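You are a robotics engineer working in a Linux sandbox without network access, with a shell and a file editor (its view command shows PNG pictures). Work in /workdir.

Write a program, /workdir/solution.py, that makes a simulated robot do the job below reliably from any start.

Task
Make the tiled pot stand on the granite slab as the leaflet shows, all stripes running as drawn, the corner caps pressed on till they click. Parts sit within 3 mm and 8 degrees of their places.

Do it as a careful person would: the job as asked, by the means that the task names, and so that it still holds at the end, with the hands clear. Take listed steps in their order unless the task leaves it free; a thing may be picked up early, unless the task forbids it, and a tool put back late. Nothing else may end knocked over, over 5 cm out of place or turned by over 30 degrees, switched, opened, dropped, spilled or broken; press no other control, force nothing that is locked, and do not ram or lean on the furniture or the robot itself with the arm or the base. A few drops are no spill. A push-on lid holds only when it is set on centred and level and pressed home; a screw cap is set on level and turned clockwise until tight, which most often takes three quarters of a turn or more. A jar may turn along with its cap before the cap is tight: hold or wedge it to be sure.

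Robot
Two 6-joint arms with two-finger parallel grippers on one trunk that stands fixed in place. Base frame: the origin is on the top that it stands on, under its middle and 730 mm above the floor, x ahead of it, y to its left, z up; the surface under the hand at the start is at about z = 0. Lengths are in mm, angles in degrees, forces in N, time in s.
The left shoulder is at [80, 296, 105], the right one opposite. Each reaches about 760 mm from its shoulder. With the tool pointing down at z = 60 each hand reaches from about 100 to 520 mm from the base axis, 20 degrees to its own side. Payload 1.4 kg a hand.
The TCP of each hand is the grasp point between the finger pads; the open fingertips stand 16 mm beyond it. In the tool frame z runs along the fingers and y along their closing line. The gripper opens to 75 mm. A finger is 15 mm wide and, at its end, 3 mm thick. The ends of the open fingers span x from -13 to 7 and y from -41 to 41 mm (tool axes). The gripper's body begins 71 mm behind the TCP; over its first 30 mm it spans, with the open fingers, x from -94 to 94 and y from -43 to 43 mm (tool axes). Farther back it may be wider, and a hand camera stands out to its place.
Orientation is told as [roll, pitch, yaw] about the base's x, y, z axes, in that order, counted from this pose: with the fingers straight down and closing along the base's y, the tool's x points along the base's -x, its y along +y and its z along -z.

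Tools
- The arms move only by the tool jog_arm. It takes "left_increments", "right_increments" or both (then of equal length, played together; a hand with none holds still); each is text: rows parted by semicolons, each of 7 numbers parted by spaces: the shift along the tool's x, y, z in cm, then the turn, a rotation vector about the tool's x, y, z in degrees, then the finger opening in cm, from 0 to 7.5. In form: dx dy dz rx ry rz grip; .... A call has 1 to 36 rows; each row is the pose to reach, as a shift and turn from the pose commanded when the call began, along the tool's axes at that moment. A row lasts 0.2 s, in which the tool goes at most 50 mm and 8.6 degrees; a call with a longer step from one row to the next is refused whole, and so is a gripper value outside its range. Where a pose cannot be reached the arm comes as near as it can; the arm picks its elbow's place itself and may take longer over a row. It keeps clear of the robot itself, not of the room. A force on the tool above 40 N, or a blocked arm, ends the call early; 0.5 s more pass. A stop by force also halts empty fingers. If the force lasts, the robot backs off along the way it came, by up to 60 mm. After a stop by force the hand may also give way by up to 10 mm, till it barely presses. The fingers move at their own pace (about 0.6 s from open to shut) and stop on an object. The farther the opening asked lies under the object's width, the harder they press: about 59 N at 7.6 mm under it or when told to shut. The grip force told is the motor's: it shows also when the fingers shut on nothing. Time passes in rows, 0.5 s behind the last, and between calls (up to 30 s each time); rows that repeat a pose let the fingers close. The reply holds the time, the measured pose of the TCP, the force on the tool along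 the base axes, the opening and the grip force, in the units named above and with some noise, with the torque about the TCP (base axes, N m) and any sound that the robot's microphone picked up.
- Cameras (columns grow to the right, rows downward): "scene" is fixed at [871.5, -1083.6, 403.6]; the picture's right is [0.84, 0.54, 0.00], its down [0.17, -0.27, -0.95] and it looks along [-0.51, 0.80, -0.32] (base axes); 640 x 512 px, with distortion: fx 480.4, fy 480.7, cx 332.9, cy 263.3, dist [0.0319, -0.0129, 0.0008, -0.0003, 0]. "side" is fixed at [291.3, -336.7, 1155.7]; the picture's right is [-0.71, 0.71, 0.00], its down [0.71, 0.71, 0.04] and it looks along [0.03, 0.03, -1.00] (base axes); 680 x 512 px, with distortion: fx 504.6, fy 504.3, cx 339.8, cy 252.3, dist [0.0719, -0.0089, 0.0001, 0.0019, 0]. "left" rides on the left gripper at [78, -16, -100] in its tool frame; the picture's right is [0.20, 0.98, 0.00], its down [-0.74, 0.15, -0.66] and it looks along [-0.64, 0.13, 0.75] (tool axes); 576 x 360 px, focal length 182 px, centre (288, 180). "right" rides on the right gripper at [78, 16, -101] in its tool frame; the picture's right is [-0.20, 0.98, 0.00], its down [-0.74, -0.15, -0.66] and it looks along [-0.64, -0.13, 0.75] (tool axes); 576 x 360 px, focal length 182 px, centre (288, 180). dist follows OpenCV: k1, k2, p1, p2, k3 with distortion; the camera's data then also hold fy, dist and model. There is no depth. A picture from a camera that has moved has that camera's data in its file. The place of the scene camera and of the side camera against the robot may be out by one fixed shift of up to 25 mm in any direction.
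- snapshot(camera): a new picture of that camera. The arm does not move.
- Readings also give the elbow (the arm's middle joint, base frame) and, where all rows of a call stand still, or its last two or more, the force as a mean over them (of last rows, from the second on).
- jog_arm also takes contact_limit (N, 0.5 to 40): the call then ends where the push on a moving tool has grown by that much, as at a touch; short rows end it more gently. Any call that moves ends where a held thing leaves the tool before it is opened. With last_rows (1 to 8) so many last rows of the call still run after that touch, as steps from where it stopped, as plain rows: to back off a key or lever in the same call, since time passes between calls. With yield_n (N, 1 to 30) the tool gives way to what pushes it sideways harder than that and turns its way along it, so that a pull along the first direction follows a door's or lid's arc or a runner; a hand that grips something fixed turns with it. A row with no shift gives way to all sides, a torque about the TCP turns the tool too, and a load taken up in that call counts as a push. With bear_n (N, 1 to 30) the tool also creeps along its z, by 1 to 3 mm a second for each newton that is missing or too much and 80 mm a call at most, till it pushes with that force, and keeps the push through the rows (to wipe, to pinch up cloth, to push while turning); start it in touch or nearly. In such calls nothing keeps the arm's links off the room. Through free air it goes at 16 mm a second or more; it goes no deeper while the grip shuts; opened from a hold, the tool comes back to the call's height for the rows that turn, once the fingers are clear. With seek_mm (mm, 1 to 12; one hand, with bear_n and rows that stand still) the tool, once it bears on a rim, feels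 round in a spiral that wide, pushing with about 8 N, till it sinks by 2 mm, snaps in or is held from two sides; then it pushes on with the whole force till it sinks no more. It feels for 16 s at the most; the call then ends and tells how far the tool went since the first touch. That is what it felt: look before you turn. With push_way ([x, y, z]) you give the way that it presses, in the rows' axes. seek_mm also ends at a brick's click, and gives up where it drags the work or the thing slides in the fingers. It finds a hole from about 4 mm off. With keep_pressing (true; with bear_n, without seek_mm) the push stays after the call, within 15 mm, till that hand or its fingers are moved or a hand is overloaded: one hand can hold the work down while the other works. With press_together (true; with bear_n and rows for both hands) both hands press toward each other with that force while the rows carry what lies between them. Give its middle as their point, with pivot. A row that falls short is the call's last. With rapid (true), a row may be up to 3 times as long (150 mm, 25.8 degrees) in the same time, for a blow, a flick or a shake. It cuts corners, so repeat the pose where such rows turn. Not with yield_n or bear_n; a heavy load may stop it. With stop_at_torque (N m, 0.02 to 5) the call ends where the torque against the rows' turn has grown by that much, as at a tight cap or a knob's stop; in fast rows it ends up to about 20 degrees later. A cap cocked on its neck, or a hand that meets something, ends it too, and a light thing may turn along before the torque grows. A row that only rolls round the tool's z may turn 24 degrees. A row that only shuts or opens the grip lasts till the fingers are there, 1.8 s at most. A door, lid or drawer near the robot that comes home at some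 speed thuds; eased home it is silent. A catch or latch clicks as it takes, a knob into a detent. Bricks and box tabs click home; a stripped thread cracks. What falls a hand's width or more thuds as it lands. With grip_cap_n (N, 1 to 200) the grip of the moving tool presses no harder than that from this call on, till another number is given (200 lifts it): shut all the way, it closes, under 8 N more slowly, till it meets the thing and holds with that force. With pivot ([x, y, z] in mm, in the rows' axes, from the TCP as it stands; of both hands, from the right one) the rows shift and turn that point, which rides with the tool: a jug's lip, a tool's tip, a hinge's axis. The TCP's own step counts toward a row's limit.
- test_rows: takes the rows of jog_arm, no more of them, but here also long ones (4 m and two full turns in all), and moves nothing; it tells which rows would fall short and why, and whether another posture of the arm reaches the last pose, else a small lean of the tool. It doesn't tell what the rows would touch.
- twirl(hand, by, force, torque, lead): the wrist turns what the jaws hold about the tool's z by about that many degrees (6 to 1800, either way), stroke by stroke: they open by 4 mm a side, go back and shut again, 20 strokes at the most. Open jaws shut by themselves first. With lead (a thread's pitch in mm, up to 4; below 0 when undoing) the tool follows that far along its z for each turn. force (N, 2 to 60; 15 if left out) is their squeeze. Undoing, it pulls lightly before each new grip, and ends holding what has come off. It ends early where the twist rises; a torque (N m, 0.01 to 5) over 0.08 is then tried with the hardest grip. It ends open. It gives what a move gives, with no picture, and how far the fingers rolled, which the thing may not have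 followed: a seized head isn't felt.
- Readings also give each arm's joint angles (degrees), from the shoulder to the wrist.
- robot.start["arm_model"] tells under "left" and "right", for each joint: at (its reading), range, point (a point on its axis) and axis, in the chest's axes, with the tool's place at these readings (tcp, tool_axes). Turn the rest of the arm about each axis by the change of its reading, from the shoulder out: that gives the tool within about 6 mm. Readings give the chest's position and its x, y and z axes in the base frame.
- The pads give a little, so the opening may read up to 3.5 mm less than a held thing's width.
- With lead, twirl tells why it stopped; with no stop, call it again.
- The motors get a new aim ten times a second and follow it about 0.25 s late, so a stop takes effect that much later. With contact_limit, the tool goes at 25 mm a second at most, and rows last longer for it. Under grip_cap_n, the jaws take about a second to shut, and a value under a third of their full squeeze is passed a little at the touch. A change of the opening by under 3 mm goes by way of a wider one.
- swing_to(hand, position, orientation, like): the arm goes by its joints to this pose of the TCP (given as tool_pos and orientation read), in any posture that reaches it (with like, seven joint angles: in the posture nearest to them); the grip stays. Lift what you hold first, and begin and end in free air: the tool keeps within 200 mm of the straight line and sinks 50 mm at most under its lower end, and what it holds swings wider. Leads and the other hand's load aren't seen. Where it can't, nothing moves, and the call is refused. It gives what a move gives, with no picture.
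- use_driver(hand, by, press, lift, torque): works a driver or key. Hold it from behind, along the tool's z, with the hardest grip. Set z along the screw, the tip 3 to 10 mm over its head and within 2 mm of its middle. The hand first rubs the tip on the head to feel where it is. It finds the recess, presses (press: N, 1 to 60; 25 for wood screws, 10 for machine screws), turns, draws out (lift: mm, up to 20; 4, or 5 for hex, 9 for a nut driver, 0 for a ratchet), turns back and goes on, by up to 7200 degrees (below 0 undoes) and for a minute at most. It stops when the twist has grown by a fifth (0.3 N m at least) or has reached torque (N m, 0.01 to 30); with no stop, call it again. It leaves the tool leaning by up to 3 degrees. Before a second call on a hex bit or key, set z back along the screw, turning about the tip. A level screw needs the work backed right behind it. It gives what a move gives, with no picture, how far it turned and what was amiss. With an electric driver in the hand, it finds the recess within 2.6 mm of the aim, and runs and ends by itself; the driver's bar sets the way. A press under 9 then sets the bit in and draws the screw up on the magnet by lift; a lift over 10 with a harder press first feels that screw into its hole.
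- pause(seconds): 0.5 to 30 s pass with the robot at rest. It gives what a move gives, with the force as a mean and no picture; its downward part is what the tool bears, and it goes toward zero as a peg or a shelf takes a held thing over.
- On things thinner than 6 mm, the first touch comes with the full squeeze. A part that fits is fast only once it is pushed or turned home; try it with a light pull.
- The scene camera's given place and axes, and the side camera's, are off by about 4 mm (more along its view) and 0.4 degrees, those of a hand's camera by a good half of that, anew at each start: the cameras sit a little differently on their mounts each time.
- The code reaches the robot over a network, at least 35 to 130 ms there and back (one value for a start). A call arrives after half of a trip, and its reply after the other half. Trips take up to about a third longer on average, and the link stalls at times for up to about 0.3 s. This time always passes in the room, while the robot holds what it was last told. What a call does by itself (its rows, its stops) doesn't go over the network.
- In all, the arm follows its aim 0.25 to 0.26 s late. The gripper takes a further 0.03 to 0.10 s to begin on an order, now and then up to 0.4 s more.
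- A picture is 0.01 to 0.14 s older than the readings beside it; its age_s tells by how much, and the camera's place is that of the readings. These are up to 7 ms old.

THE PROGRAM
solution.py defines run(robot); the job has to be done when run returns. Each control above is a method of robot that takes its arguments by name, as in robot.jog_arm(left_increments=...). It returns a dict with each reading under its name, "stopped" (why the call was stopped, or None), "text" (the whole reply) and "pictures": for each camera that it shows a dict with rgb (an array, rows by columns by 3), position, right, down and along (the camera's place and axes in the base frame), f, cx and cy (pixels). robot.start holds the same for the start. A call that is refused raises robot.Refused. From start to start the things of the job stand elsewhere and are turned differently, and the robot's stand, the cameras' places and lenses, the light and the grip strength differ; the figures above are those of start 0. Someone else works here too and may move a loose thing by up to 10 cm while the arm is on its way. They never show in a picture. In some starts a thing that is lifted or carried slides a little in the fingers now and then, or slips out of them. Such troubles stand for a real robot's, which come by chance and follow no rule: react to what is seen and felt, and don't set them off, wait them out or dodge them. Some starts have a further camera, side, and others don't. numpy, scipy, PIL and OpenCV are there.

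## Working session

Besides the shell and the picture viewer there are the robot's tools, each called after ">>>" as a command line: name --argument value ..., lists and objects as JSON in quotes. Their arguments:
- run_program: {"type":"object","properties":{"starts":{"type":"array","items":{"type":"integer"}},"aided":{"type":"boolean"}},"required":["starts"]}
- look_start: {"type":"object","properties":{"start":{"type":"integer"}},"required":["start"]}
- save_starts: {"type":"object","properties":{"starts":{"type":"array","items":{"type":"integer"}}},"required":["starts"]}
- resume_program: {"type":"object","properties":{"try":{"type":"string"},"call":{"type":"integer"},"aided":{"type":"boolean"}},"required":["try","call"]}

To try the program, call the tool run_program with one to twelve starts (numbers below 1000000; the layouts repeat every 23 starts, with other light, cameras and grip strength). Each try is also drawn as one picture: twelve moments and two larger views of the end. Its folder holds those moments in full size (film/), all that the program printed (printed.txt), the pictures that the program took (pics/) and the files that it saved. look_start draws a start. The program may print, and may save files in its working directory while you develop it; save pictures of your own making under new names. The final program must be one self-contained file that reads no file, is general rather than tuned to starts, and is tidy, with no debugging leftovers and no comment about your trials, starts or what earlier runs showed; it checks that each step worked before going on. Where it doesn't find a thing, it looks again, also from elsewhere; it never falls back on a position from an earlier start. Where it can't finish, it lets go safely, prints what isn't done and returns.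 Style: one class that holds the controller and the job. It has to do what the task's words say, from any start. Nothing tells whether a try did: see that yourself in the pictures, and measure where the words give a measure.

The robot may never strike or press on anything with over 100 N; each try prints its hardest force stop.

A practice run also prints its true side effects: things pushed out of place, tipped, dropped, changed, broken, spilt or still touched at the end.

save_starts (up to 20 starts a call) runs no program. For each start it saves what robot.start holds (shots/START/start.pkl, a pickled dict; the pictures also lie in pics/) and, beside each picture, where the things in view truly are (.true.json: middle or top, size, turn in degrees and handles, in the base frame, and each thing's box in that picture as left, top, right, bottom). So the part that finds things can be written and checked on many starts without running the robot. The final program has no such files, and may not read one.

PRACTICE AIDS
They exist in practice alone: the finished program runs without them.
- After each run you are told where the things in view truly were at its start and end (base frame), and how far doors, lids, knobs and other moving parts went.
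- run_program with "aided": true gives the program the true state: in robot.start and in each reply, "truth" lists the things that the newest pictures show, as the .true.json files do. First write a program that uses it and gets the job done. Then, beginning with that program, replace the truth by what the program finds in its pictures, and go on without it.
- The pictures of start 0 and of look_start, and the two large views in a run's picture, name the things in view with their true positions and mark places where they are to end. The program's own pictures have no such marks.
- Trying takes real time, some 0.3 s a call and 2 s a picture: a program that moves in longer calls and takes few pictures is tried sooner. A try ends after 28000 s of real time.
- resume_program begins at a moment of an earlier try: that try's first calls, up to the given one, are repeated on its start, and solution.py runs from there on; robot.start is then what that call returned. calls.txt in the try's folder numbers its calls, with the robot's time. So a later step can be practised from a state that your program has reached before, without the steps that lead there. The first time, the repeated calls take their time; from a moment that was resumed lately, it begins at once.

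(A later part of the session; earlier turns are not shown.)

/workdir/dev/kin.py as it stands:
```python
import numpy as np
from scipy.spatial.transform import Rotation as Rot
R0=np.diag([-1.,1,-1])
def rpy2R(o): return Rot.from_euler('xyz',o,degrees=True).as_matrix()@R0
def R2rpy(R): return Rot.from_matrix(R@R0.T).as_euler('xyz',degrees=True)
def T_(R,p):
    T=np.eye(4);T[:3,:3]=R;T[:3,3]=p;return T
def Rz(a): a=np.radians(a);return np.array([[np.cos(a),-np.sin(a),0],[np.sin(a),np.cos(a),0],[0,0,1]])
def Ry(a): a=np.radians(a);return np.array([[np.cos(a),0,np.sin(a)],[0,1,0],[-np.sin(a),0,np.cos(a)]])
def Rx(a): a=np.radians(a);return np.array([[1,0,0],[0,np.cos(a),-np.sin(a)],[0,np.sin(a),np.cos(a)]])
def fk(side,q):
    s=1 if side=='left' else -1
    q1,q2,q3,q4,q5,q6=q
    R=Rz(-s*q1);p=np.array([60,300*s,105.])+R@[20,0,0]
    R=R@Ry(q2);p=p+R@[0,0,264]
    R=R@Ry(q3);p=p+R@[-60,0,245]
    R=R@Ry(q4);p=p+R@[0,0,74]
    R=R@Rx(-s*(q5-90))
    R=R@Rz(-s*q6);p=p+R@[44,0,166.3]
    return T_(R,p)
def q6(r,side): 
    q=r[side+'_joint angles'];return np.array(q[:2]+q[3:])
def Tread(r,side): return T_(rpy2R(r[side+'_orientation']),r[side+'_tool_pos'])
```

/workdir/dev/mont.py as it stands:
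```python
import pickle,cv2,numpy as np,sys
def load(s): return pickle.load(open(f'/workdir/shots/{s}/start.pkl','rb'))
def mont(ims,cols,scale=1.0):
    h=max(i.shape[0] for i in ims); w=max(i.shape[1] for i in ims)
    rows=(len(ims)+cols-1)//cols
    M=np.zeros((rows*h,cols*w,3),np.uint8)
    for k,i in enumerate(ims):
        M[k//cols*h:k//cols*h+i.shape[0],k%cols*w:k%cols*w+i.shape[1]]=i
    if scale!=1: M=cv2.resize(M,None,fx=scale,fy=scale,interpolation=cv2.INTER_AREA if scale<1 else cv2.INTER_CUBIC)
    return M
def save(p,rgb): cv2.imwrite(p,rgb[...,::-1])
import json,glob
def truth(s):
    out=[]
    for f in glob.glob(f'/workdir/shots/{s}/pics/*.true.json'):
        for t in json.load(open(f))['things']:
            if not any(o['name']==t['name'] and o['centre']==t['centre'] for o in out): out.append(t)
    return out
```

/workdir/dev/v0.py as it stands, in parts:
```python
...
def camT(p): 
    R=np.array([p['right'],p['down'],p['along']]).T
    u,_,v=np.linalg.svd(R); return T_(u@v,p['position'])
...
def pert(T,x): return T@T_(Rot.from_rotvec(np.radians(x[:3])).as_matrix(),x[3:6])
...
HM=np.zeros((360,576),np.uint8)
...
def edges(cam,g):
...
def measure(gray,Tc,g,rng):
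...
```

```bash
cd /workdir; cat >> dev/kin.py <<'E'
LO=np.array([-148,-88,2,-88,2,-118.]);HI=np.array([173,118,175,88,178,118.])
def ik(side,T):
    s=1 if side=='left' else -1
    R=T[:3,:3];P5=T[:3,3]-R@[44,0,166.3]-[60,300*s,105]
    a1=np.degrees(np.arctan2(P5[1],P5[0]));Q=Rz(-a1)@R
    a=-np.arcsin(np.clip(Q[1,2],-1,1));P=np.arctan2(Q[0,2],Q[2,2])%(2*np.pi);b=np.arctan2(Q[1,0],Q[1,1])
    wr=np.hypot(P5[0],P5[1])-20-74*np.sin(P);wz=P5[2]-74*np.cos(P);L=np.hypot(60,245)
    c=(wr*wr+wz*wz-264**2-L*L)/(2*264*L)
    if abs(c)>1: return None
    e=np.arccos(c);q2=np.arctan2(wr,wz)-np.arctan2(L*np.sin(e),264+L*np.cos(e));q3=e+np.arctan2(60,245)
    return np.r_[-s*a1,np.degrees([q2,q3,P-q2-q3]),90-s*np.degrees(a),-s*np.degrees(b)]
def camX(side):
    s=1 if side=='left' else -1
    R=np.array([[.2*s,.98,0],[-.74,.15*s,-.66],[-.64,.13*s,.75]]).T
    u,_,v=np.linalg.svd(R);return T_(u@v,[78.3,-16.3*s,-100.6])
E
cat > dev/h.py <<'E'
import time,pickle,numpy as np
from kin import *
class H:
    def __init__(s,robot): s.r=robot;s.log=[('start',{},robot.start)];s.cmd={};s.g={'left':7.5,'right':7.5};s.last=robot.start
    def call(s,n,**k):
        t=time.time()
        try: r=getattr(s.r,n)(**k)
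        except s.r.Refused as e:
            print(n,'refused',e,k); return None
        r['real']=time.time()-t;r['cmd']={a:b.copy() for a,b in s.cmd.items()}
        if r.get('stopped'): print(n,'stopped',r['stopped'])
        if 'clock' in r: s.last=r
        s.log.append((n,k,r)); return r
    def swing(s,side,T):
        old=s.cmd.get(side);s.cmd[side]=T
        r=s.call('swing_to',hand=side,position=[float(x) for x in T[:3,3]],orientation=[float(x) for x in R2rpy(T[:3,:3])])
        if r is None and old is not None: s.cmd[side]=old
        return r
    def jog(s,side,Ts,g=None,**k):
        if g is not None: s.g[side]=g
        I=np.linalg.inv(s.cmd[side]);rows=[]
        for T in Ts:
            D=I@T;rows.append(' '.join('%.4f'%x for x in np.r_[D[:3,3]/10,np.degrees(Rot.from_matrix(D[:3,:3]).as_rotvec()),s.g[side]]))
        old=s.cmd[side];s.cmd[side]=Ts[-1]
        r=s.call('jog_arm',**{side+'_increments':';'.join(rows)},**k)
        if r is None: s.cmd[side]=old
        return r
    def snap(s,c): return s.call('snapshot',camera=c)
    def save(s): pickle.dump(s.log,open('log.pkl','wb'))
E
cat > solution.py <<'E'
import sys; sys.path.insert(0,'/workdir/dev')
from h import *
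def run(robot):
    h=H(robot);rng=np.random.default_rng(int(robot.start['left_tool_pos'][2]*10))
    print(time.time())
    S=np.array([330,-30,14])
    park=np.array([-50,-10,105,80,90,0.])
    h.swing('left',fk('left',park))
    for side in('right','left'):
        n=0
        while n<30:
            q=rng.uniform(LO+5,HI-5);T=fk(side,q);C=T@camX(side)
            v=(S-C[:3,3])@C[:3,:3]
            if not(v[2]>100 and np.linalg.norm(v)<400 and abs(v[0]/v[2])<.9 and -.7<v[1]/v[2]<-.15): continue
            pts=np.array([(T@[x,y,z,1])[:3] for x,y,z in[(0,0,16),(94,0,-100),(-94,43,-71),(-94,-43,-71),(-44,0,-240)]])
            if pts[:,2].min()<70 or T[2,2]>-.5 or (pts[:,0]-.6*pts[:,2]).max()>430 or pts[:,0].min()<120 or (pts[:,1]*(1 if side=='right' else -1)).max()>160 or q[2]<25: continue
            if h.swing(side,T): h.snap(side);n+=1
        h.swing(side,fk(side,park))
    side='right'
    q0=ik(side,T_(rpy2R([0,0,45]),[330,-60,80]));h.swing(side,fk(side,q0))
    for d in [2,2.3,2.6,2.3,2,1.7,1.4,1.1,.8,.5,0,-.5,-1,-.5,0,.5,1,1.5,2]:
        h.jog(side,[fk(side,q0+d*np.array([1,-1,1,-1,1,1]))])
    h.snap(side)
    for d in (0,1,-1):
        h.jog(side,[fk(side,q0+d+(-1)**k*np.array([1,1,1,2,2,2])*(1-k/15)) for k in range(16)])
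    h.save();print(time.time())
E
```

```text
(no output)
```

>>> run_program --starts '[25,9,7]'

```text
start 25: the program ran to its end; ended at 150 s after 147 calls; force stops 0; side effects: none; picture: runs/004_start25/film.png
truly, at the start (base frame, mm): granite slab middle [330.0, -50.0, 12.0], turned -90.0 degrees; brown centre tile middle [481.0, -42.0, 6.0], turned -148.0 degrees; grey striped tile middle [288.0, 199.0, 6.0], turned 100.0 degrees; grey striped tile middle [349.0, 121.0, 6.0], turned -79.0 degrees; grey striped tile middle [264.0, 394.0, 6.0], turned -91.0 degrees; grey striped tile middle [89.0, 80.0, 6.0], turned 72.0 degrees; cream striped tile middle [498.0, 237.0, 6.0], turned 23.0 degrees; cream striped tile middle [118.0, -23.0, 6.0], turned 122.0 degrees; cream striped tile middle [200.0, 137.0, 6.0], turned 163.0 degrees; cream striped tile middle [433.0, 141.0, 6.0], turned -109.0 degrees; walnut edge strip middle [170.0, -147.0, 6.0], turned -69.0 degrees; walnut edge strip middle [368.0, -253.0, 6.0], turned -21.0 degrees; walnut edge strip middle [140.0, -422.0, 6.0], turned -40.0 degrees; walnut edge strip middle [470.0, -392.0, 6.0], turned 60.0 degrees; brass corner cap middle [499.0, -220.0, 6.0], turned 114.0 degrees; brass corner cap middle [475.0, -158.0, 6.0], turned -88.0 degrees
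truly, at the end (base frame, mm): granite slab middle [330.0, -50.0, 12.0], turned -90.0 degrees; brown centre tile middle [481.0, -42.0, 6.0], turned -148.0 degrees; grey striped tile middle [288.0, 199.0, 6.0], turned 100.0 degrees; grey striped tile middle [349.0, 121.0, 6.0], turned -79.0 degrees; grey striped tile middle [264.0, 394.0, 6.0], turned -91.0 degrees; grey striped tile middle [89.0, 80.0, 6.0], turned 72.0 degrees; cream striped tile middle [498.0, 237.0, 6.0], turned 23.0 degrees; cream striped tile middle [118.0, -23.0, 6.0], turned 122.0 degrees; cream striped tile middle [200.0, 137.0, 6.0], turned 163.0 degrees; cream striped tile middle [433.0, 141.0, 6.0], turned -109.0 degrees; walnut edge strip middle [170.0, -147.0, 6.0], turned -69.0 degrees; walnut edge strip middle [368.0, -253.0, 6.0], turned -21.0 degrees; walnut edge strip middle [140.0, -422.0, 6.0], turned -40.0 degrees; walnut edge strip middle [470.0, -392.0, 6.0], turned 60.0 degrees; brass corner cap middle [499.0, -220.0, 6.0], turned 114.0 degrees; brass corner cap middle [475.0, -158.0, 6.0], turned -88.0 degrees
6147 0.8630 -0.6531 4.9559 0.5842 7.5000;-0.8061 -1.0310 -0.1696 -3.1901 -0.8004 -0.6638 7.5000;0.8927 -0.6501 0.7748 -0.9127 4.4161 0.4774 7.5000;-0.6275 -0.9872 -0.0610 -2.9667 -0.2441 -0.5330 7.5000;0.7139 -0.6864 0.6845 -1.1686 3.8745 0.3680 7.5000;-0.4488 -0.9442 0.0454 -2.7394 0.3106 -0.4047 7.5000;0.5350 -0.7236 0.5921 -1.4207 3.3310 0.2560 7.5000;-0.2700 -0.9021 0.1496 -2.5083 0.8636 -0.2790 7.5000;0.3561 -0.7617 0.4975 -1.6690 2.7858 0.1415 7.5000;-0.0912 -0.8609 0.2517 -2.2733 1.4149 -0.1557 7.5000;0.1772 -0.8007 0.4008 -1.9136 2.2387 0.0245 7.5000;0.0877 -0.8205 0.3516 -2.0344 1.9646 -0.0349 7.5000'}
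jog_arm refused row 1 steps farther than a row can; nothing moved {'right_increments': '2.3575 -0.1112 1.7456 0.9193 9.0000 0.6053 7.5000;-0.2545 -0.6059 0.4868 -2.8721 1.1647 -0.9456 7.5000;2.1786 -0.1393 1.6730 0.6330 8.4726 0.5156 7.5000;-0.0738 -0.5657 0.5881 -2.6360 1.7173 -0.8216 7.5000;1.9994 -0.1682 1.5983 0.3504 7.9431 0.4233 7.5000;0.1068 -0.5265 0.6871 -2.3961 2.2682 -0.7001 7.5000;1.8200 -0.1981 1.5216 0.0713 7.4117 0.3284 7.5000;0.2875 -0.4881 0.7840 -2.1523 2.8174 -0.5811 7.5000;1.6403 -0.2288 1.4428 -0.2041 6.8783 0.2309 7.5000;0.4682 -0.4506 0.8788 -1.9047 3.3648 -0.4646 7.5000;1.4604 -0.2604 1.3618 -0.4759 6.3430 0.1309 7.5000;0.6489 -0.4140 0.9714 -1.6533 3.9104 -0.3506 7.5000;1.2803 -0.2930 1.2788 -0.7441 5.8057 0.0284 7.5000;0.8294 -0.3783 1.0619 -1.3982 4.4543 -0.2392 7.5000;1.1001 -0.3264 1.1936 -1.0085 5.2665 -0.0768 7.5000;1.0099 -0.3435 1.1502 -1.1393 4.9962 -0.1303 7.5000'}
jog_arm refused row 2 steps farther than a row can; nothing moved {'right_increments': '0.5171 -1.0151 0.2581 -1.0618 3.0242 0.9212 7.5000;-2.0412 -1.6679 -1.3366 -4.2682 -5.0261 -0.9731 7.5000;0.3400 -1.0542 0.1626 -1.3090 2.4802 0.8075 7.5000;-1.8663 -1.6171 -1.2120 -4.0737 -4.4605 -0.8258 7.5000;0.1628 -1.0942 0.0650 -1.5524 1.9344 0.6912 7.5000;-1.6910 -1.5671 -1.0895 -3.8752 -3.8963 -0.6808 7.5000;-0.0143 -1.1351 -0.0347 -1.7921 1.3869 0.5725 7.5000;-1.5154 -1.5180 -0.9693 -3.6726 -3.3336 -0.5384 7.5000;-0.1914 -1.1769 -0.1365 -2.0279 0.8376 0.4511 7.5000;-1.3395 -1.4697 -0.8512 -3.4661 -2.7723 -0.3984 7.5000;-0.3685 -1.2196 -0.2406 -2.2599 0.2867 0.3273 7.5000;-1.1634 -1.4223 -0.7353 -3.2556 -2.2126 -0.2608 7.5000;-0.5454 -1.2631 -0.3467 -2.4880 -0.2659 0.2010 7.5000;-0.9870 -1.3757 -0.6216 -3.0412 -1.6544 -0.1258 7.5000;-0.7222 -1.3075 -0.4550 -2.7122 -0.8201 0.0722 7.5000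;-0.8105 -1.3300 -0.5100 -2.8228 -1.0978 0.0068 7.5000'}
1797876322.0871499

start 9: the program ran to its end; ended at 142 s after 147 calls; force stops 0; side effects: none; picture: runs/004_start9/film.png
truly, at the start (base frame, mm): granite slab middle [325.0, -41.0, 12.0], turned -91.0 degrees; brown centre tile middle [105.0, 20.0, 6.0], turned -61.0 degrees; grey striped tile middle [328.0, -216.0, 6.0], turned -159.0 degrees; grey striped tile middle [280.0, 282.0, 6.0], turned 14.0 degrees; grey striped tile middle [325.0, 394.0, 6.0], turned -49.0 degrees; grey striped tile middle [246.0, 128.0, 6.0], turned 67.0 degrees; cream striped tile middle [140.0, 192.0, 6.0], turned -160.0 degrees; cream striped tile middle [430.0, 239.0, 6.0], turned -122.0 degrees; cream striped tile middle [489.0, -20.0, 6.0], turned -170.0 degrees; cream striped tile middle [392.0, 139.0, 6.0], turned 24.0 degrees; walnut edge strip middle [119.0, -141.0, 6.0], turned 130.0 degrees; walnut edge strip middle [223.0, -367.0, 6.0], turned 49.0 degrees; walnut edge strip middle [459.0, -283.0, 6.0], turned -112.0 degrees; walnut edge strip middle [444.0, -453.0, 6.0], turned -15.0 degrees; brass corner cap middle [244.0, -263.0, 6.0], turned -132.0 degrees; brass corner cap middle [131.0, -295.0, 6.0], turned 98.0 degrees
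truly, at the end (base frame, mm): granite slab middle [325.0, -41.0, 12.0], turned -91.0 degrees; brown centre tile middle [105.0, 20.0, 6.0], turned -61.0 degrees; grey striped tile middle [328.0, -216.0, 6.0], turned -159.0 degrees; grey striped tile middle [280.0, 282.0, 6.0], turned 14.0 degrees; grey striped tile middle [325.0, 394.0, 6.0], turned -49.0 degrees; grey striped tile middle [246.0, 128.0, 6.0], turned 67.0 degrees; cream striped tile middle [140.0, 192.0, 6.0], turned -160.0 degrees; cream striped tile middle [430.0, 239.0, 6.0], turned -122.0 degrees; cream striped tile middle [489.0, -20.0, 6.0], turned -170.0 degrees; cream striped tile middle [392.0, 139.0, 6.0], turned 24.0 degrees; walnut edge strip middle [119.0, -141.0, 6.0], turned 130.0 degrees; walnut edge strip middle [223.0, -367.0, 6.0], turned 49.0 degrees; walnut edge strip middle [459.0, -283.0, 6.0], turned -112.0 degrees; walnut edge strip middle [444.0, -453.0, 6.0], turned -15.0 degrees; brass corner cap middle [244.0, -263.0, 6.0], turned -132.0 degrees; brass corner cap middle [131.0, -295.0, 6.0], turned 98.0 degrees
6147 0.8630 -0.6531 4.9559 0.5842 7.5000;-0.8061 -1.0310 -0.1696 -3.1901 -0.8004 -0.6638 7.5000;0.8927 -0.6501 0.7748 -0.9127 4.4161 0.4774 7.5000;-0.6275 -0.9872 -0.0610 -2.9667 -0.2441 -0.5330 7.5000;0.7139 -0.6864 0.6845 -1.1686 3.8745 0.3680 7.5000;-0.4488 -0.9442 0.0454 -2.7394 0.3106 -0.4047 7.5000;0.5350 -0.7236 0.5921 -1.4207 3.3310 0.2560 7.5000;-0.2700 -0.9021 0.1496 -2.5083 0.8636 -0.2790 7.5000;0.3561 -0.7617 0.4975 -1.6690 2.7858 0.1415 7.5000;-0.0912 -0.8609 0.2517 -2.2733 1.4149 -0.1557 7.5000;0.1772 -0.8007 0.4008 -1.9136 2.2387 0.0245 7.5000;0.0877 -0.8205 0.3516 -2.0344 1.9646 -0.0349 7.5000'}
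jog_arm refused row 1 steps farther than a row can; nothing moved {'right_increments': '2.3575 -0.1112 1.7456 0.9193 9.0000 0.6053 7.5000;-0.2545 -0.6059 0.4868 -2.8721 1.1647 -0.9456 7.5000;2.1786 -0.1393 1.6730 0.6330 8.4726 0.5156 7.5000;-0.0738 -0.5657 0.5881 -2.6360 1.7173 -0.8216 7.5000;1.9994 -0.1682 1.5983 0.3504 7.9431 0.4233 7.5000;0.1068 -0.5265 0.6871 -2.3961 2.2682 -0.7001 7.5000;1.8200 -0.1981 1.5216 0.0713 7.4117 0.3284 7.5000;0.2875 -0.4881 0.7840 -2.1523 2.8174 -0.5811 7.5000;1.6403 -0.2288 1.4428 -0.2041 6.8783 0.2309 7.5000;0.4682 -0.4506 0.8788 -1.9047 3.3648 -0.4646 7.5000;1.4604 -0.2604 1.3618 -0.4759 6.3430 0.1309 7.5000;0.6489 -0.4140 0.9714 -1.6533 3.9104 -0.3506 7.5000;1.2803 -0.2930 1.2788 -0.7441 5.8057 0.0284 7.5000;0.8294 -0.3783 1.0619 -1.3982 4.4543 -0.2392 7.5000;1.1001 -0.3264 1.1936 -1.0085 5.2665 -0.0768 7.5000;1.0099 -0.3435 1.1502 -1.1393 4.9962 -0.1303 7.5000'}
jog_arm refused row 2 steps farther than a row can; nothing moved {'right_increments': '0.5171 -1.0151 0.2581 -1.0618 3.0242 0.9212 7.5000;-2.0412 -1.6679 -1.3366 -4.2682 -5.0261 -0.9731 7.5000;0.3400 -1.0542 0.1626 -1.3090 2.4802 0.8075 7.5000;-1.8663 -1.6171 -1.2120 -4.0737 -4.4605 -0.8258 7.5000;0.1628 -1.0942 0.0650 -1.5524 1.9344 0.6912 7.5000;-1.6910 -1.5671 -1.0895 -3.8752 -3.8963 -0.6808 7.5000;-0.0143 -1.1351 -0.0347 -1.7921 1.3869 0.5725 7.5000;-1.5154 -1.5180 -0.9693 -3.6726 -3.3336 -0.5384 7.5000;-0.1914 -1.1769 -0.1365 -2.0279 0.8376 0.4511 7.5000;-1.3395 -1.4697 -0.8512 -3.4661 -2.7723 -0.3984 7.5000;-0.3685 -1.2196 -0.2406 -2.2599 0.2867 0.3273 7.5000;-1.1634 -1.4223 -0.7353 -3.2556 -2.2126 -0.2608 7.5000;-0.5454 -1.2631 -0.3467 -2.4880 -0.2659 0.2010 7.5000;-0.9870 -1.3757 -0.6216 -3.0412 -1.6544 -0.1258 7.5000;-0.7222 -1.3075 -0.4550 -2.7122 -0.8201 0.0722 7.5000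;-0.8105 -1.3300 -0.5100 -2.8228 -1.0978 0.0068 7.5000'}
1797876311.3672645

start 7: the program ran to its end; ended at 148 s after 148 calls; force stops 0; side effects: none; picture: runs/004_start7/film.png
truly, at the start (base frame, mm): granite slab middle [310.0, -39.0, 12.0], turned -95.0 degrees; brown centre tile middle [209.0, 347.0, 6.0], turned -43.0 degrees; grey striped tile middle [366.0, 242.0, 6.0], turned -39.0 degrees; grey striped tile middle [410.0, 121.0, 6.0], turned 66.0 degrees; grey striped tile middle [516.0, 239.0, 6.0], turned 123.0 degrees; grey striped tile middle [257.0, 176.0, 6.0], turned -28.0 degrees; cream striped tile middle [137.0, 89.0, 6.0], turned -9.0 degrees; cream striped tile middle [535.0, 373.0, 6.0], turned 142.0 degrees; cream striped tile middle [236.0, 262.0, 6.0], turned 142.0 degrees; cream striped tile middle [474.0, 18.0, 6.0], turned -22.0 degrees; walnut edge strip middle [41.0, -149.0, 6.0], turned 55.0 degrees; walnut edge strip middle [253.0, -265.0, 6.0], turned 178.0 degrees; walnut edge strip middle [417.0, -415.0, 6.0], turned -100.0 degrees; walnut edge strip middle [148.0, -352.0, 6.0], turned -89.0 degrees; brass corner cap middle [209.0, -211.0, 6.0], turned 178.0 degrees; brass corner cap middle [437.0, -179.0, 6.0], turned -18.0 degrees
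truly, at the end (base frame, mm): granite slab middle [310.0, -39.0, 12.0], turned -95.0 degrees; brown centre tile middle [209.0, 347.0, 6.0], turned -43.0 degrees; grey striped tile middle [366.0, 242.0, 6.0], turned -39.0 degrees; grey striped tile middle [410.0, 121.0, 6.0], turned 66.0 degrees; grey striped tile middle [516.0, 239.0, 6.0], turned 123.0 degrees; grey striped tile middle [257.0, 176.0, 6.0], turned -28.0 degrees; cream striped tile middle [137.0, 89.0, 6.0], turned -9.0 degrees; cream striped tile middle [535.0, 373.0, 6.0], turned 142.0 degrees; cream striped tile middle [236.0, 262.0, 6.0], turned 142.0 degrees; cream striped tile middle [474.0, 18.0, 6.0], turned -22.0 degrees; walnut edge strip middle [41.0, -149.0, 6.0], turned 55.0 degrees; walnut edge strip middle [253.0, -265.0, 6.0], turned 178.0 degrees; walnut edge strip middle [417.0, -415.0, 6.0], turned -100.0 degrees; walnut edge strip middle [148.0, -352.0, 6.0], turned -89.0 degrees; brass corner cap middle [209.0, -211.0, 6.0], turned 178.0 degrees; brass corner cap middle [437.0, -179.0, 6.0], turned -18.0 degrees
6147 0.8630 -0.6531 4.9559 0.5842 7.5000;-0.8061 -1.0310 -0.1696 -3.1901 -0.8004 -0.6638 7.5000;0.8927 -0.6501 0.7748 -0.9127 4.4161 0.4774 7.5000;-0.6275 -0.9872 -0.0610 -2.9667 -0.2441 -0.5330 7.5000;0.7139 -0.6864 0.6845 -1.1686 3.8745 0.3680 7.5000;-0.4488 -0.9442 0.0454 -2.7394 0.3106 -0.4047 7.5000;0.5350 -0.7236 0.5921 -1.4207 3.3310 0.2560 7.5000;-0.2700 -0.9021 0.1496 -2.5083 0.8636 -0.2790 7.5000;0.3561 -0.7617 0.4975 -1.6690 2.7858 0.1415 7.5000;-0.0912 -0.8609 0.2517 -2.2733 1.4149 -0.1557 7.5000;0.1772 -0.8007 0.4008 -1.9136 2.2387 0.0245 7.5000;0.0877 -0.8205 0.3516 -2.0344 1.9646 -0.0349 7.5000'}
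jog_arm refused row 1 steps farther than a row can; nothing moved {'right_increments': '2.3575 -0.1112 1.7456 0.9193 9.0000 0.6053 7.5000;-0.2545 -0.6059 0.4868 -2.8721 1.1647 -0.9456 7.5000;2.1786 -0.1393 1.6730 0.6330 8.4726 0.5156 7.5000;-0.0738 -0.5657 0.5881 -2.6360 1.7173 -0.8216 7.5000;1.9994 -0.1682 1.5983 0.3504 7.9431 0.4233 7.5000;0.1068 -0.5265 0.6871 -2.3961 2.2682 -0.7001 7.5000;1.8200 -0.1981 1.5216 0.0713 7.4117 0.3284 7.5000;0.2875 -0.4881 0.7840 -2.1523 2.8174 -0.5811 7.5000;1.6403 -0.2288 1.4428 -0.2041 6.8783 0.2309 7.5000;0.4682 -0.4506 0.8788 -1.9047 3.3648 -0.4646 7.5000;1.4604 -0.2604 1.3618 -0.4759 6.3430 0.1309 7.5000;0.6489 -0.4140 0.9714 -1.6533 3.9104 -0.3506 7.5000;1.2803 -0.2930 1.2788 -0.7441 5.8057 0.0284 7.5000;0.8294 -0.3783 1.0619 -1.3982 4.4543 -0.2392 7.5000;1.1001 -0.3264 1.1936 -1.0085 5.2665 -0.0768 7.5000;1.0099 -0.3435 1.1502 -1.1393 4.9962 -0.1303 7.5000'}
jog_arm refused row 2 steps farther than a row can; nothing moved {'right_increments': '0.5171 -1.0151 0.2581 -1.0618 3.0242 0.9212 7.5000;-2.0412 -1.6679 -1.3366 -4.2682 -5.0261 -0.9731 7.5000;0.3400 -1.0542 0.1626 -1.3090 2.4802 0.8075 7.5000;-1.8663 -1.6171 -1.2120 -4.0737 -4.4605 -0.8258 7.5000;0.1628 -1.0942 0.0650 -1.5524 1.9344 0.6912 7.5000;-1.6910 -1.5671 -1.0895 -3.8752 -3.8963 -0.6808 7.5000;-0.0143 -1.1351 -0.0347 -1.7921 1.3869 0.5725 7.5000;-1.5154 -1.5180 -0.9693 -3.6726 -3.3336 -0.5384 7.5000;-0.1914 -1.1769 -0.1365 -2.0279 0.8376 0.4511 7.5000;-1.3395 -1.4697 -0.8512 -3.4661 -2.7723 -0.3984 7.5000;-0.3685 -1.2196 -0.2406 -2.2599 0.2867 0.3273 7.5000;-1.1634 -1.4223 -0.7353 -3.2556 -2.2126 -0.2608 7.5000;-0.5454 -1.2631 -0.3467 -2.4880 -0.2659 0.2010 7.5000;-0.9870 -1.3757 -0.6216 -3.0412 -1.6544 -0.1258 7.5000;-0.7222 -1.3075 -0.4550 -2.7122 -0.8201 0.0722 7.5000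;-0.8105 -1.3300 -0.5100 -2.8228 -1.0978 0.0068 7.5000'}
1797876322.6982694
```

```bash
cd /workdir; ls runs; for d in runs/*; do echo $d; tail -n 8 $d/printed.txt | cut -c1-200; done | tail -30
```

```text
003_start2
004_start25
004_start7
004_start9
runs/003_start2
jog_arm {'right_increments': '0 0 0 0 0 0 5'} 1.00 21.8 [] [329.4, -51.4, 55.0] [-0.4, 1.0, 44.8] [0.2, -0.1, -0.5]
snapshot {'camera': 'right'} 1.09 None ['right'] None None None
jog_arm {'right_increments': '0 0 0 0 0 0 2'} 1.04 22.9 [] [329.5, -51.4, 55.1] [-0.5, 1.0, 44.8] [1.0, 0.8, -0.3]
snapshot {'camera': 'right'} 1.56 None ['right'] None None None
jog_arm {'right_increments': '0 0 0 0 0 0 0'} 1.05 23.9 [] [329.4, -51.0, 55.2] [-0.3, 0.9, 44.8] [0.1, 1.8, 0.4]
snapshot {'camera': 'right'} 1.10 None ['right'] None None None
snapshot {'camera': 'scene'} 1.40 None ['scene'] None None None
snapshot {'camera': 'side'} 1.46 None ['side'] None None None
runs/004_start25
1797876055.223361
jog_arm refused row 2 steps farther than a row can; nothing moved {'right_increments': '1.4284 -0.5465 1.0330 -0.1228 6.0299 0.7903 7.5000;-1.1627 -1.1214 -0.3933 -3.6250 -1.9178 -0.9327 7.5000;1.2500
jog_arm refused row 1 steps farther than a row can; nothing moved {'right_increments': '2.3575 -0.1112 1.7456 0.9193 9.0000 0.6053 7.5000;-0.2545 -0.6059 0.4868 -2.8721 1.1647 -0.9456 7.5000;2.1786 -0
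jog_arm refused row 2 steps farther than a row can; nothing moved {'right_increments': '0.5171 -1.0151 0.2581 -1.0618 3.0242 0.9212 7.5000;-2.0412 -1.6679 -1.3366 -4.2682 -5.0261 -0.9731 7.5000;0.3400
1797876322.0871499
runs/004_start7
1797876056.5743847
swing_to refused it found no way there; nothing moved {'hand': 'right', 'position': [250.82585774199924, -246.64179796506505, 117.04049225890213], 'orientation': [25.180230096879235, -42.2886825636853
jog_arm refused row 2 steps farther than a row can; nothing moved {'right_increments': '1.4284 -0.5465 1.0330 -0.1228 6.0299 0.7903 7.5000;-1.1627 -1.1214 -0.3933 -3.6250 -1.9178 -0.9327 7.5000;1.2500
jog_arm refused row 1 steps farther than a row can; nothing moved {'right_increments': '2.3575 -0.1112 1.7456 0.9193 9.0000 0.6053 7.5000;-0.2545 -0.6059 0.4868 -2.8721 1.1647 -0.9456 7.5000;2.1786 -0
jog_arm refused row 2 steps farther than a row can; nothing moved {'right_increments': '0.5171 -1.0151 0.2581 -1.0618 3.0242 0.9212 7.5000;-2.0412 -1.6679 -1.3366 -4.2682 -5.0261 -0.9731 7.5000;0.3400
1797876322.6982694
runs/004_start9
1797876056.9707756
jog_arm refused row 2 steps farther than a row can; nothing moved {'right_increments': '1.4284 -0.5465 1.0330 -0.1228 6.0299 0.7903 7.5000;-1.1627 -1.1214 -0.3933 -3.6250 -1.9178 -0.9327 7.5000;1.2500
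jog_arm refused row 1 steps farther than a row can; nothing moved {'right_increments': '2.3575 -0.1112 1.7456 0.9193 9.0000 0.6053 7.5000;-0.2545 -0.6059 0.4868 -2.8721 1.1647 -0.9456 7.5000;2.1786 -0
jog_arm refused row 2 steps farther than a row can; nothing moved {'right_increments': '0.5171 -1.0151 0.2581 -1.0618 3.0242 0.9212 7.5000;-2.0412 -1.6679 -1.3366 -4.2682 -5.0261 -0.9731 7.5000;0.3400
1797876311.3672645
```

```bash
cd /workdir/dev; sed -i "s/print(n,'refused',e,k)/print(n,'refused',e)/" h.py; cat > t2.py <<'E'
from v0 import *
import sys
g=np.array([52.2,2.6,4,13.3,102.])
out={}
def gn(Tc,P,m,n,sc):
    for it in range(3):
        q=(P-Tc[:3,3])@Tc[:3,:3];uv=q[:,:2]/q[:,2:]*181.8+[288,180];r=((uv-m)*n).sum(1)
        a=np.c_[n,-(n*q[:,:2]).sum(1)/q[:,2]]*181.8/q[:,2:]
        J=np.c_[np.cross(a,q)*np.pi/180,-a];w=1/(1+(r/sc)**2)
        Tc=pert(Tc,-np.linalg.solve(J.T@(J*w[:,None])+1e-3*np.eye(6),J.T@(w*r)))
    return Tc,r
A=np.array([(a,b,c) for a in np.arange(-8,8.1,.7) for b in np.arange(-8,8.1,.7) for c in range(-6,7,2)]);RA=Rot.from_rotvec(np.radians(A)).as_matrix()
def fit(rgb,Tc,g):
    gray=rgb.astype(np.float32).mean(2)
    bh=cv2.morphologyEx(gray,cv2.MORPH_BLACKHAT,np.ones((9,9)));bh=cv2.GaussianBlur(bh,(0,0),1.5);bh[HM>0]=0
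    P,_,_=edges(Tc[:3,3],(g[0],0,0,g[3]+1,g[4]));P=P[np.abs(P[:,:2]).max(1)<90]
    q=((P-Tc[:3,3])@Tc[:3,:3])@RA;uv=(q[...,:2]/np.maximum(q[...,2:],1)*181.8+[288,180]).astype(np.float32)
    sc=cv2.remap(bh,uv[...,0].copy(),uv[...,1].copy(),1).sum(1)
    Tc=pert(Tc,np.r_[A[sc.argmax()],0,0,0])
    for rng in(6,5,4,3,2,2):
        m,n,ok=measure(gray,Tc,g,rng);P,_,_=edges(Tc[:3,3],g)
        Tc,r=gn(Tc,P[ok],m[ok],n[ok],rng/4)
    return Tc,ok.sum(),np.median(np.abs(r))
if __name__=='__main__':
  for s,S in((25,T_(np.eye(3),[330,-50,0])),(9,T_(Rz(-1),[325,-41,0])),(7,T_(Rz(-5),[310,-39,0]))):
    L=pickle.load(open(f'/workdir/runs/004_start{s}/log.pkl','rb'))
    for i,(n,k,r) in enumerate(L):
        if n=='snapshot' and L[i-1][0]=='swing_to':
            side=k['camera'];p=r['pictures'][side];C=camT(p)
            T,c,e=fit(p['rgb'],np.linalg.inv(S)@C,g)
            if c>150 and e<.3: out.setdefault((s,side),[]).append((q6(L[i-1][2],side),C,S@T,ik(side,L[i-1][2]['cmd'][side]),L[i-2][2] if 'clock' in L[i-2][2] else L[i-3][2]))
    if s==25:
        for n,k,r in L:
            if n=='jog_arm': print((ik('right',r['cmd']['right'])).round(1),(q6(r,'right')-ik('right',r['cmd']['right'])).round(1),r['right_ft_force'],'%.1f'%r['real'])
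  print({k:len(v) for k,v in out.items()})
  pickle.dump(out,open('cal.pkl','wb'))
E
time python3 t2.py
cat > t3.py <<'E'
from v0 import *
np.set_printoptions(precision=2,suppress=True,linewidth=200)
D=pickle.load(open('cal.pkl','rb'))
def err(A,B): return np.r_[np.degrees(Rot.from_matrix(A[:3,:3]@B[:3,:3].T).as_rotvec()),A[:3,3]-B[:3,3]]
W=np.array([3,3,3,1,1,1.])
for (s,side),v in D.items():
    X=np.mean([np.linalg.inv(fk(side,d[0]))@d[1] for d in v],0);u,_,vv=np.linalg.svd(X[:3,:3]);X[:3,:3]=u@vv
    Q=np.array([ik(side,d[1]@np.linalg.inv(X)) for d in v])
    Qt=np.array([ik(side,d[2]@np.linalg.inv(X)) for d in v])
    print(s,side,X[:3,3],'dq mean',(Qt-Q).mean(0),'sd',(Qt-Q).std(0))
    def model(x,q,lev):
        dq=x[:6].copy();r=np.radians(q)
        if lev>=1: dq=dq+x[12:18]*np.sin(r)+x[18:24]*np.cos(r)
        if lev>=2: dq[1]+=x[24]*np.sin(r[1]+r[2]-.24)+x[25]*np.sin(r[1:4].sum());dq[2]+=x[26]*np.sin(r[1]+r[2]-.24)+x[27]*np.sin(r[1:4].sum());dq[3]+=x[28]*np.sin(r[1:4].sum())
        T=pert(fk(side,q+dq)@X,x[6:12])
        if lev>=3: T=pert(np.eye(4),x[29:35])@T
        return T
    for lev in range(4):
        f=lambda x:np.concatenate([err(model(x,q,lev),d[2])*W for q,d in zip(Q,v)]+[x*.05])
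        r=least_squares(f,np.zeros(35),loss='soft_l1');e=r.fun[:-35].reshape(-1,6)/W
        print(lev,'rms',e.std(0),r.x[:[12,24,29,35][lev]] if lev in(0,3) else '')
E
python3 t3.py
```

```text
[44.  28.3 78.3 71.4 92.  -1. ] [-0.3  0.8 -0.   0.1 -0.7 -0.3] [2.3, 2.2, 0.9] 1.1
[44.3 28.  78.6 71.1 92.3 -0.7] [-0.2  1.1 -0.4  0.5 -0.5 -0.5] [1.1, 0.5, 0.6] 1.6
[44.6 27.7 78.9 70.8 92.6 -0.4] [-0.2  1.  -0.3  0.3 -0.6 -0.5] [2.9, 2.3, 0.1] 0.9
[44.3 28.  78.6 71.1 92.3 -0.7] [-0.1  0.5  0.3  0.  -0.3 -0.2] [-0.6, -0.4, -0.5] 0.9
[44.  28.3 78.3 71.4 92.  -1. ] [ 0.1  0.2  0.6 -0.3 -0.1  0. ] [-0.4, 0.1, -0.8] 0.9
[43.7 28.6 78.  71.7 91.7 -1.3] [ 0.1 -0.1  1.  -0.6  0.   0.1] [-1.0, -0.5, 0.4] 0.9
[43.4 28.9 77.7 72.  91.4 -1.6] [ 0.2 -0.5  1.3 -0.9  0.3  0.3] [-0.3, -0.5, -0.7] 0.9
[43.1 29.2 77.4 72.3 91.1 -1.9] [ 0.2 -0.7  0.9 -0.7  0.4  0.5] [-1.8, -0.1, -0.8] 0.9
[42.8 29.5 77.1 72.6 90.8 -2.2] [ 0.1 -0.6  0.6 -0.5  0.4  0.3] [-1.8, -1.6, -1.8] 1.1
[42.5 29.8 76.8 72.9 90.5 -2.5] [ 0.4 -1.   0.9 -0.9  0.7  0.7] [-0.6, -0.3, -1.7] 0.9
[42.  30.3 76.3 73.4 90.  -3. ] [ 0.1 -0.7  0.7 -0.6  0.4  0.4] [-1.2, -1.1, -0.5] 1.5
[41.5 30.8 75.8 73.9 89.5 -3.5] [ 0.2 -0.5  0.3 -0.4  0.5  0.2] [-1.1, -1.2, -0.4] 0.9
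[41.  31.3 75.3 74.4 89.  -4. ] [ 0.2 -0.6  0.3 -0.4  0.6  0.4] [-1.7, 0.0, -0.6] 0.9
[41.5 30.8 75.8 73.9 89.5 -3.5] [ 0.  -0.1 -0.3  0.1  0.2  0. ] [0.9, 1.2, 0.2] 1.0
[42.  30.3 76.3 73.4 90.  -3. ] [-0.3  0.5 -0.3  0.3 -0.2 -0.4] [0.5, -1.5, 0.1] 0.9
[42.5 29.8 76.8 72.9 90.5 -2.5] [-0.3  0.9 -0.3  0.3 -0.7 -0.7] [0.8, 1.2, -0.5] 0.9
[43.  29.3 77.3 72.4 91.  -2. ] [-0.1  0.9 -0.2  0.3 -0.5 -0.3] [2.4, 1.5, 0.6] 1.1
[43.5 28.8 77.8 71.9 91.5 -1.5] [-0.1  1.1 -0.4  0.3 -0.4 -0.4] [1.8, 2.3, 0.7] 1.1
[44.  28.3 78.3 71.4 92.  -1. ] [-0.2  1.  -0.3  0.4 -0.5 -0.3] [2.3, 2.1, 0.0] 1.1
{(25, 'right'): 30, (25, 'left'): 30, (9, 'right'): 30, (9, 'left'): 30, (7, 'right'): 30, (7, 'left'): 28}
25 right [  78.01   16.18 -100.93] dq mean [-1.14  2.22 -1.34  2.85 -0.71 -0.5 ] sd [0.91 0.76 1.21 1.26 0.44 1.13]
0 rms [0.31 0.26 0.23 1.88 3.13 3.04] [-1.19  2.2  -1.54  3.17 -0.46 -0.32  0.09  0.17  0.   -0.23 -2.17 -0.32]
1 rms [0.26 0.33 0.29 2.17 2.54 2.03] 
2 rms [0.25 0.41 0.27 1.4  2.39 2.28] 
3 rms [0.12 0.09 0.12 0.55 0.83 0.59] [-2.2   0.73 -1.82  1.99 -0.64  0.75  0.    0.17  0.03  0.26  0.71 -3.57 -0.3   0.51 -0.18  1.1  -0.36  0.02 -0.48  0.26 -0.3   0.33  0.25 -0.04 -1.17  0.23  2.5  -0.31  1.14 -0.38 -0.37  2.51  2.06
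 -4.65 -7.09]
25 left [  78.22  -16.58 -100.68] dq mean [-2.31  1.7  -0.23  1.29 -3.16 -0.9 ] sd [0.76 0.89 1.   0.91 0.74 0.66]
0 rms [0.38 0.37 0.21 1.9  1.5  2.28] [-1.95  1.06  0.2   1.48 -2.89 -1.05  0.06  0.4  -0.55  0.61  1.22  2.67]
1 rms [0.35 0.36 0.23 1.97 1.56 2.05] 
2 rms [0.33 0.32 0.23 1.75 1.64 1.88] 
3 rms [0.13 0.13 0.15 0.61 0.78 0.89] [-2.39 -0.72 -2.15  2.14 -3.1   0.39 -0.07  0.42 -0.25 -0.12  0.21  3.4   0.26  0.65  0.07  0.1   0.04 -0.03 -0.13 -0.06 -0.28 -0.93  0.19 -0.04  0.57  0.56  2.37 -0.09  1.31  0.48 -0.34 -1.53  2.42
  7.68 -5.84]
9 right [  78.04   16.52 -100.4 ] dq mean [-0.58 -0.99  1.29 -0.   -1.52  0.43] sd [0.74 0.78 1.18 0.83 0.37 0.86]
0 rms [0.2  0.19 0.19 1.84 1.03 1.58] [-0.69 -0.62  1.46 -0.63 -1.62  1.54 -0.02  0.7  -0.87  1.09 -0.12 -3.11]
1 rms [0.16 0.21 0.22 1.63 0.96 1.14] 
2 rms [0.17 0.2  0.21 1.11 1.02 1.09] 
3 rms [0.12 0.12 0.13 0.64 0.53 0.61] [-0.04 -1.44 -1.61 -1.06 -2.3   2.04 -0.01  0.63 -0.89  1.31 -1.4  -1.4  -0.58  0.43 -0.47  1.19  0.12 -0.11 -0.34  0.22  0.05  0.53  0.68  0.02  1.36  0.47  2.04 -0.15  0.75 -0.18 -0.86  0.19  1.16
 -5.24 -6.31]
9 left [  78.16  -16.12 -100.62] dq mean [-0.91 -0.35  0.96  0.35 -0.82  1.11] sd [0.42 0.34 0.45 0.48 0.32 0.47]
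0 rms [0.12 0.24 0.19 1.1  1.   1.54] [-0.61 -0.07  1.05 -0.11 -0.71  0.89 -0.18  0.34 -0.35 -0.09  0.36 -2.56]
1 rms [0.12 0.2  0.2  1.06 0.8  1.4 ] 
2 rms [0.11 0.13 0.19 0.91 0.77 1.31] 
3 rms [0.09 0.1  0.15 0.59 0.8  0.61] [-1.2   1.73 -1.64  0.12 -1.78  1.11 -0.17  0.46 -0.45 -0.11 -0.4  -1.83  0.28  0.6   0.16  0.01  0.57 -0.09  0.26  0.35 -0.36 -0.78  0.59  0.05 -2.01  0.38  2.34 -0.32  1.27  0.25 -0.72 -0.33  0.95
  3.05 -3.2 ]
7 right [  77.92   16.3  -100.21] dq mean [ 0.78 -2.76  2.39 -2.66 -1.4   0.3 ] sd [1.43 0.82 0.9  1.36 1.02 1.21]
0 rms [0.46 0.45 0.26 1.9  2.77 3.68] [ 0.43 -1.99  2.7  -3.81 -1.73  1.1  -0.1   0.86 -0.76  1.08  3.34 -3.09]
1 rms [0.29 0.64 0.49 1.98 1.79 2.11] 
2 rms [0.25 0.59 0.42 1.55 1.75 2.23] 
3 rms [0.11 0.2  0.11 0.55 0.69 0.66] [ 1.66 -0.96 -0.5  -2.61 -3.5   0.49 -0.05  0.7  -0.43  0.65 -1.79  3.12 -0.31  0.62  0.17 -0.43  0.51 -0.03 -0.03 -0.62 -0.13 -0.41  0.61 -0.09  2.14  0.44  0.27 -0.16  0.49 -0.43 -0.92 -2.19 -0.11
 -3.45 -4.59]
7 left [  78.    -16.34 -100.4 ] dq mean [-1.32  2.36 -1.23  3.35  0.17 -0.97] sd [0.67 1.03 1.96 1.42 0.45 0.67]
0 rms [0.4  0.37 0.2  1.84 2.2  2.87] [-1.58  2.19 -1.65  3.91  0.1  -0.55  0.19 -0.25  0.45  0.32 -4.82 -1.03]
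1 rms [0.49 0.45 0.23 1.94 1.71 1.33] 
2 rms [0.51 0.47 0.22 1.46 1.79 1.19] 
3 rms [0.14 0.13 0.14 0.76 0.88 0.75] [-1.96 -2.35  0.55  3.56 -0.02  0.5   0.1  -0.13  0.38 -0.14 -3.51 -1.83 -0.77  0.45 -0.9   0.54 -0.23 -0.1  -0.97 -0.15 -0.04  0.57  0.33 -0.06  3.27  0.29  0.1   0.09  0.05 -0.05 -1.11 -2.61  1.84
  3.39 -6.87]
real	0m51.016s
user	0m48.704s
sys	0m3.936s
```

```bash
cd /workdir/dev; cat > t3.py <<'E'
from v0 import *
np.set_printoptions(precision=2,suppress=True,linewidth=220)
D=pickle.load(open('cal.pkl','rb'))
def err(A,B): return np.r_[np.degrees(Rot.from_matrix(A[:3,:3]@B[:3,:3].T).as_rotvec()),A[:3,3]-B[:3,3]]
W=np.array([4,4,4,1,1,1.])
names=['o%d'%i for i in range(1,7)]+['c%d'%i for i in range(6)]+['b%d'%i for i in range(6)]+['g%d'%i for i in range(1,7)]+['s%d'%i for i in range(1,7)]+['k%d'%i for i in range(1,7)]+['G2','G3','G4','G5']+['bl%d'%i for i in range(1,7)]+['l1','l2','l3','l4','l5','l6']+['s2_%d'%i for i in range(1,7)]+['k2_%d'%i for i in range(1,7)]
ix={n:i for i,n in enumerate(names)};N=len(names)
def fk2(side,q,l):
    s=1 if side=='left' else -1
    q1,q2,q3,q4,q5,q6=q
    R=Rz(-s*q1);p=R@[20+l[0],l[5],0]
    R=R@Ry(q2);p=p+R@[0,0,264+l[1]];P=[p]
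    R=R@Ry(q3);p=p+R@[-60+l[3],0,245+l[2]];P.append(p)
    R=R@Ry(q4);p=p+R@[0,0,74+l[4]];P.append(p)
    R=R@Rx(-s*(q5-90))
    R=R@Rz(-s*q6);P.append(p+R@[0,0,60]);p=p+R@[44,0,166.3]
    return T_(R,p),P
def model(x,side,q,X,sg):
    r=np.radians(q);s=1 if side=='left' else -1
    dq=x[:6]+x[18:24]*(r-[0,.5,1.3,1.2,1.57,0])+x[24:30]*np.sin(r)+x[30:36]*np.cos(r)+x[40:46]*sg+x[52:58]*np.sin(2*r)+x[58:64]*np.cos(2*r)
    T,P=fk2(side,q,np.zeros(6));u=Rz(-s*q[0])[:,0];e,w,p5,g=[p@u for p in P]
    dq[1]+=x[36]*(1.5*e/2+1.0*(e+w)/2+.5*w+.4*p5+.8*g)/1000;dq[2]+=x[37]*(1.0*(w-e)/2+.5*(w-e)+.4*(p5-e)+.8*(g-e))/500;dq[3]+=x[38]*(.4*(p5-w)+.8*(g-w))/130
    dq[4]+=x[39]*np.cos(r[4])*np.cos(r[1:4].sum())
    return pert(T_(np.eye(3),[60,300*s,105]),x[12:18])@pert(fk2(side,q+dq,x[46:52])[0]@X,x[6:12])
S=[]
for (s,side),v in D.items():
    X=np.mean([np.linalg.inv(fk(side,d[0]))@d[1] for d in v],0);u,_,vv=np.linalg.svd(X[:3,:3]);X[:3,:3]=u@vv
    Q=np.array([ik(side,d[1]@np.linalg.inv(X)) for d in v]);SG=[np.sign(d[3]-q6(d[4],side)) for d in v]
    x0=np.zeros(N);x0[:6]=(np.array([ik(side,d[2]@np.linalg.inv(X)) for d in v])-Q).mean(0)
    f=lambda x:np.concatenate([err(model(x,side,q,X,sg),d[2])*W for q,d,sg in zip(Q,v,SG)])
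    r0=f(x0);J=np.array([(f(x0+.01*np.eye(N)[i])-r0)/.01 for i in range(N)]).T
    S.append((r0-J@x0,J))
def sol(sel):
    o=[];xs=[]
    for r,J in S:
        A=J[:,sel];x=-np.linalg.solve(A.T@A+.02*np.eye(len(sel)),A.T@r);o.append(r+A@x);xs.append(x)
    return np.concatenate(o),np.array(xs)
sel=list(range(12))
for it in range(16):
    c=sorted((sol(sel+[i])[0].std(),i) for i in range(N) if i not in sel)
    sel.append(c[0][1]);e,xs=sol(sel);print(names[sel[-1]],(e.reshape(-1,6)/W).std(0),[(names[i],round(float(a),2)) for a,i in c[:3]])
for i,x in zip(sel,xs.T): print(names[i],x)
E
python3 t3.py
```

```text
b3 [0.23 0.23 0.19 1.57 1.16 1.43] [('b3', 1.16), ('l1', 1.7), ('b1', 1.74)]
b5 [0.23 0.23 0.19 1.04 1.16 1.42] [('b5', 1.06), ('b4', 1.06), ('b0', 1.1)]
b0 [0.22 0.2  0.17 1.   1.15 1.19] [('b0', 0.97), ('b4', 0.97), ('b1', 0.99)]
b4 [0.21 0.19 0.16 0.77 0.87 0.95] [('b4', 0.81), ('l6', 0.9), ('l1', 0.91)]
b1 [0.15 0.19 0.16 0.72 0.85 0.92] [('b1', 0.76), ('bl1', 0.77), ('l3', 0.79)]
bl1 [0.15 0.19 0.13 0.6  0.75 0.91] [('bl1', 0.7), ('l3', 0.74), ('l4', 0.74)]
G5 [0.13 0.19 0.11 0.59 0.72 0.89] [('G5', 0.67), ('k5', 0.67), ('s2_5', 0.67)]
G4 [0.13 0.16 0.1  0.59 0.7  0.9 ] [('G4', 0.65), ('l3', 0.65), ('l4', 0.65)]
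G2 [0.12 0.15 0.1  0.59 0.71 0.84] [('G2', 0.63), ('l3', 0.63), ('l4', 0.63)]
l3 [0.12 0.15 0.1  0.59 0.67 0.69] [('l3', 0.59), ('l4', 0.59), ('s2', 0.61)]
bl6 [0.12 0.14 0.1  0.58 0.66 0.69] [('bl6', 0.57), ('g6', 0.57), ('s6', 0.57)]
s2_2 [0.12 0.14 0.1  0.57 0.65 0.66] [('s2_2', 0.56), ('bl2', 0.56), ('k1', 0.56)]
k1 [0.12 0.14 0.09 0.57 0.62 0.66] [('k1', 0.55), ('k2_1', 0.55), ('bl5', 0.55)]
bl5 [0.12 0.13 0.08 0.57 0.62 0.65] [('bl5', 0.54), ('bl2', 0.54), ('l6', 0.54)]
bl2 [0.11 0.13 0.08 0.55 0.62 0.65] [('bl2', 0.53), ('l6', 0.53), ('g4', 0.53)]
g3 [0.11 0.12 0.08 0.55 0.61 0.64] [('g3', 0.52), ('l6', 0.52), ('g4', 0.52)]
o1 [ 0.11 -0.47 -0.45 -0.3  -0.63 -0.39]
o2 [-0.91 -0.91 -0.66 -0.56 -0.4  -0.67]
o3 [ 0.12  0.09 -0.35  0.53  0.19 -0.07]
o4 [ 3.42  2.36  0.51  0.42 -3.14  4.19]
o5 [-0.84 -3.05 -2.19 -1.31 -3.02 -0.17]
o6 [0.72 0.33 2.01 1.08 0.38 0.45]
c0 [ 0.01 -0.12 -0.02 -0.18 -0.05  0.06]
c1 [ 0.19  0.4   0.63  0.48  0.69 -0.1 ]
c2 [ 0.02 -0.23 -0.86 -0.48 -0.42  0.35]
c3 [ 0.25 -0.09  1.3  -0.08  0.58 -0.09]
c4 [ 0.41 -0.66 -1.72 -0.92 -1.97 -3.48]
c5 [-3.39  4.01 -0.94 -1.23  3.22 -1.82]
b3 [ 13.64   7.27  -0.84  -0.05 -13.54  12.17]
b5 [-5.38 -3.28 -4.57 -1.92 -0.99 -5.67]
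b0 [-0.32  0.44 -0.3   0.36 -0.43 -0.15]
b4 [-1.28  6.59 -5.56  2.94 -4.69  1.39]
b1 [-0.27 -0.33 -0.73 -0.62 -0.9  -1.17]
bl1 [-0.13 -0.17 -0.15 -0.13 -0.17 -0.16]
G5 [-0.23 -0.1  -0.46 -0.38 -0.44 -0.36]
G4 [0.64 0.79 0.47 0.56 0.5  0.32]
G2 [1.14 1.08 1.12 0.71 1.34 2.27]
l3 [0.74 3.56 1.65 2.09 1.29 1.85]
bl6 [-0.   -0.08 -0.11 -0.07 -0.03 -0.12]
s2_2 [-0.3  -0.28 -0.35 -0.09 -0.39 -0.91]
k1 [-0.35 -0.53  0.04 -0.38 -0.15 -0.13]
bl5 [-0.09 -0.14 -0.06 -0.05 -0.04 -0.07]
bl2 [-0.05 -0.04  0.01 -0.04 -0.07 -0.04]
g3 [ 0.26 -0.06  0.14 -0.01 -0.08  0.1 ]
```

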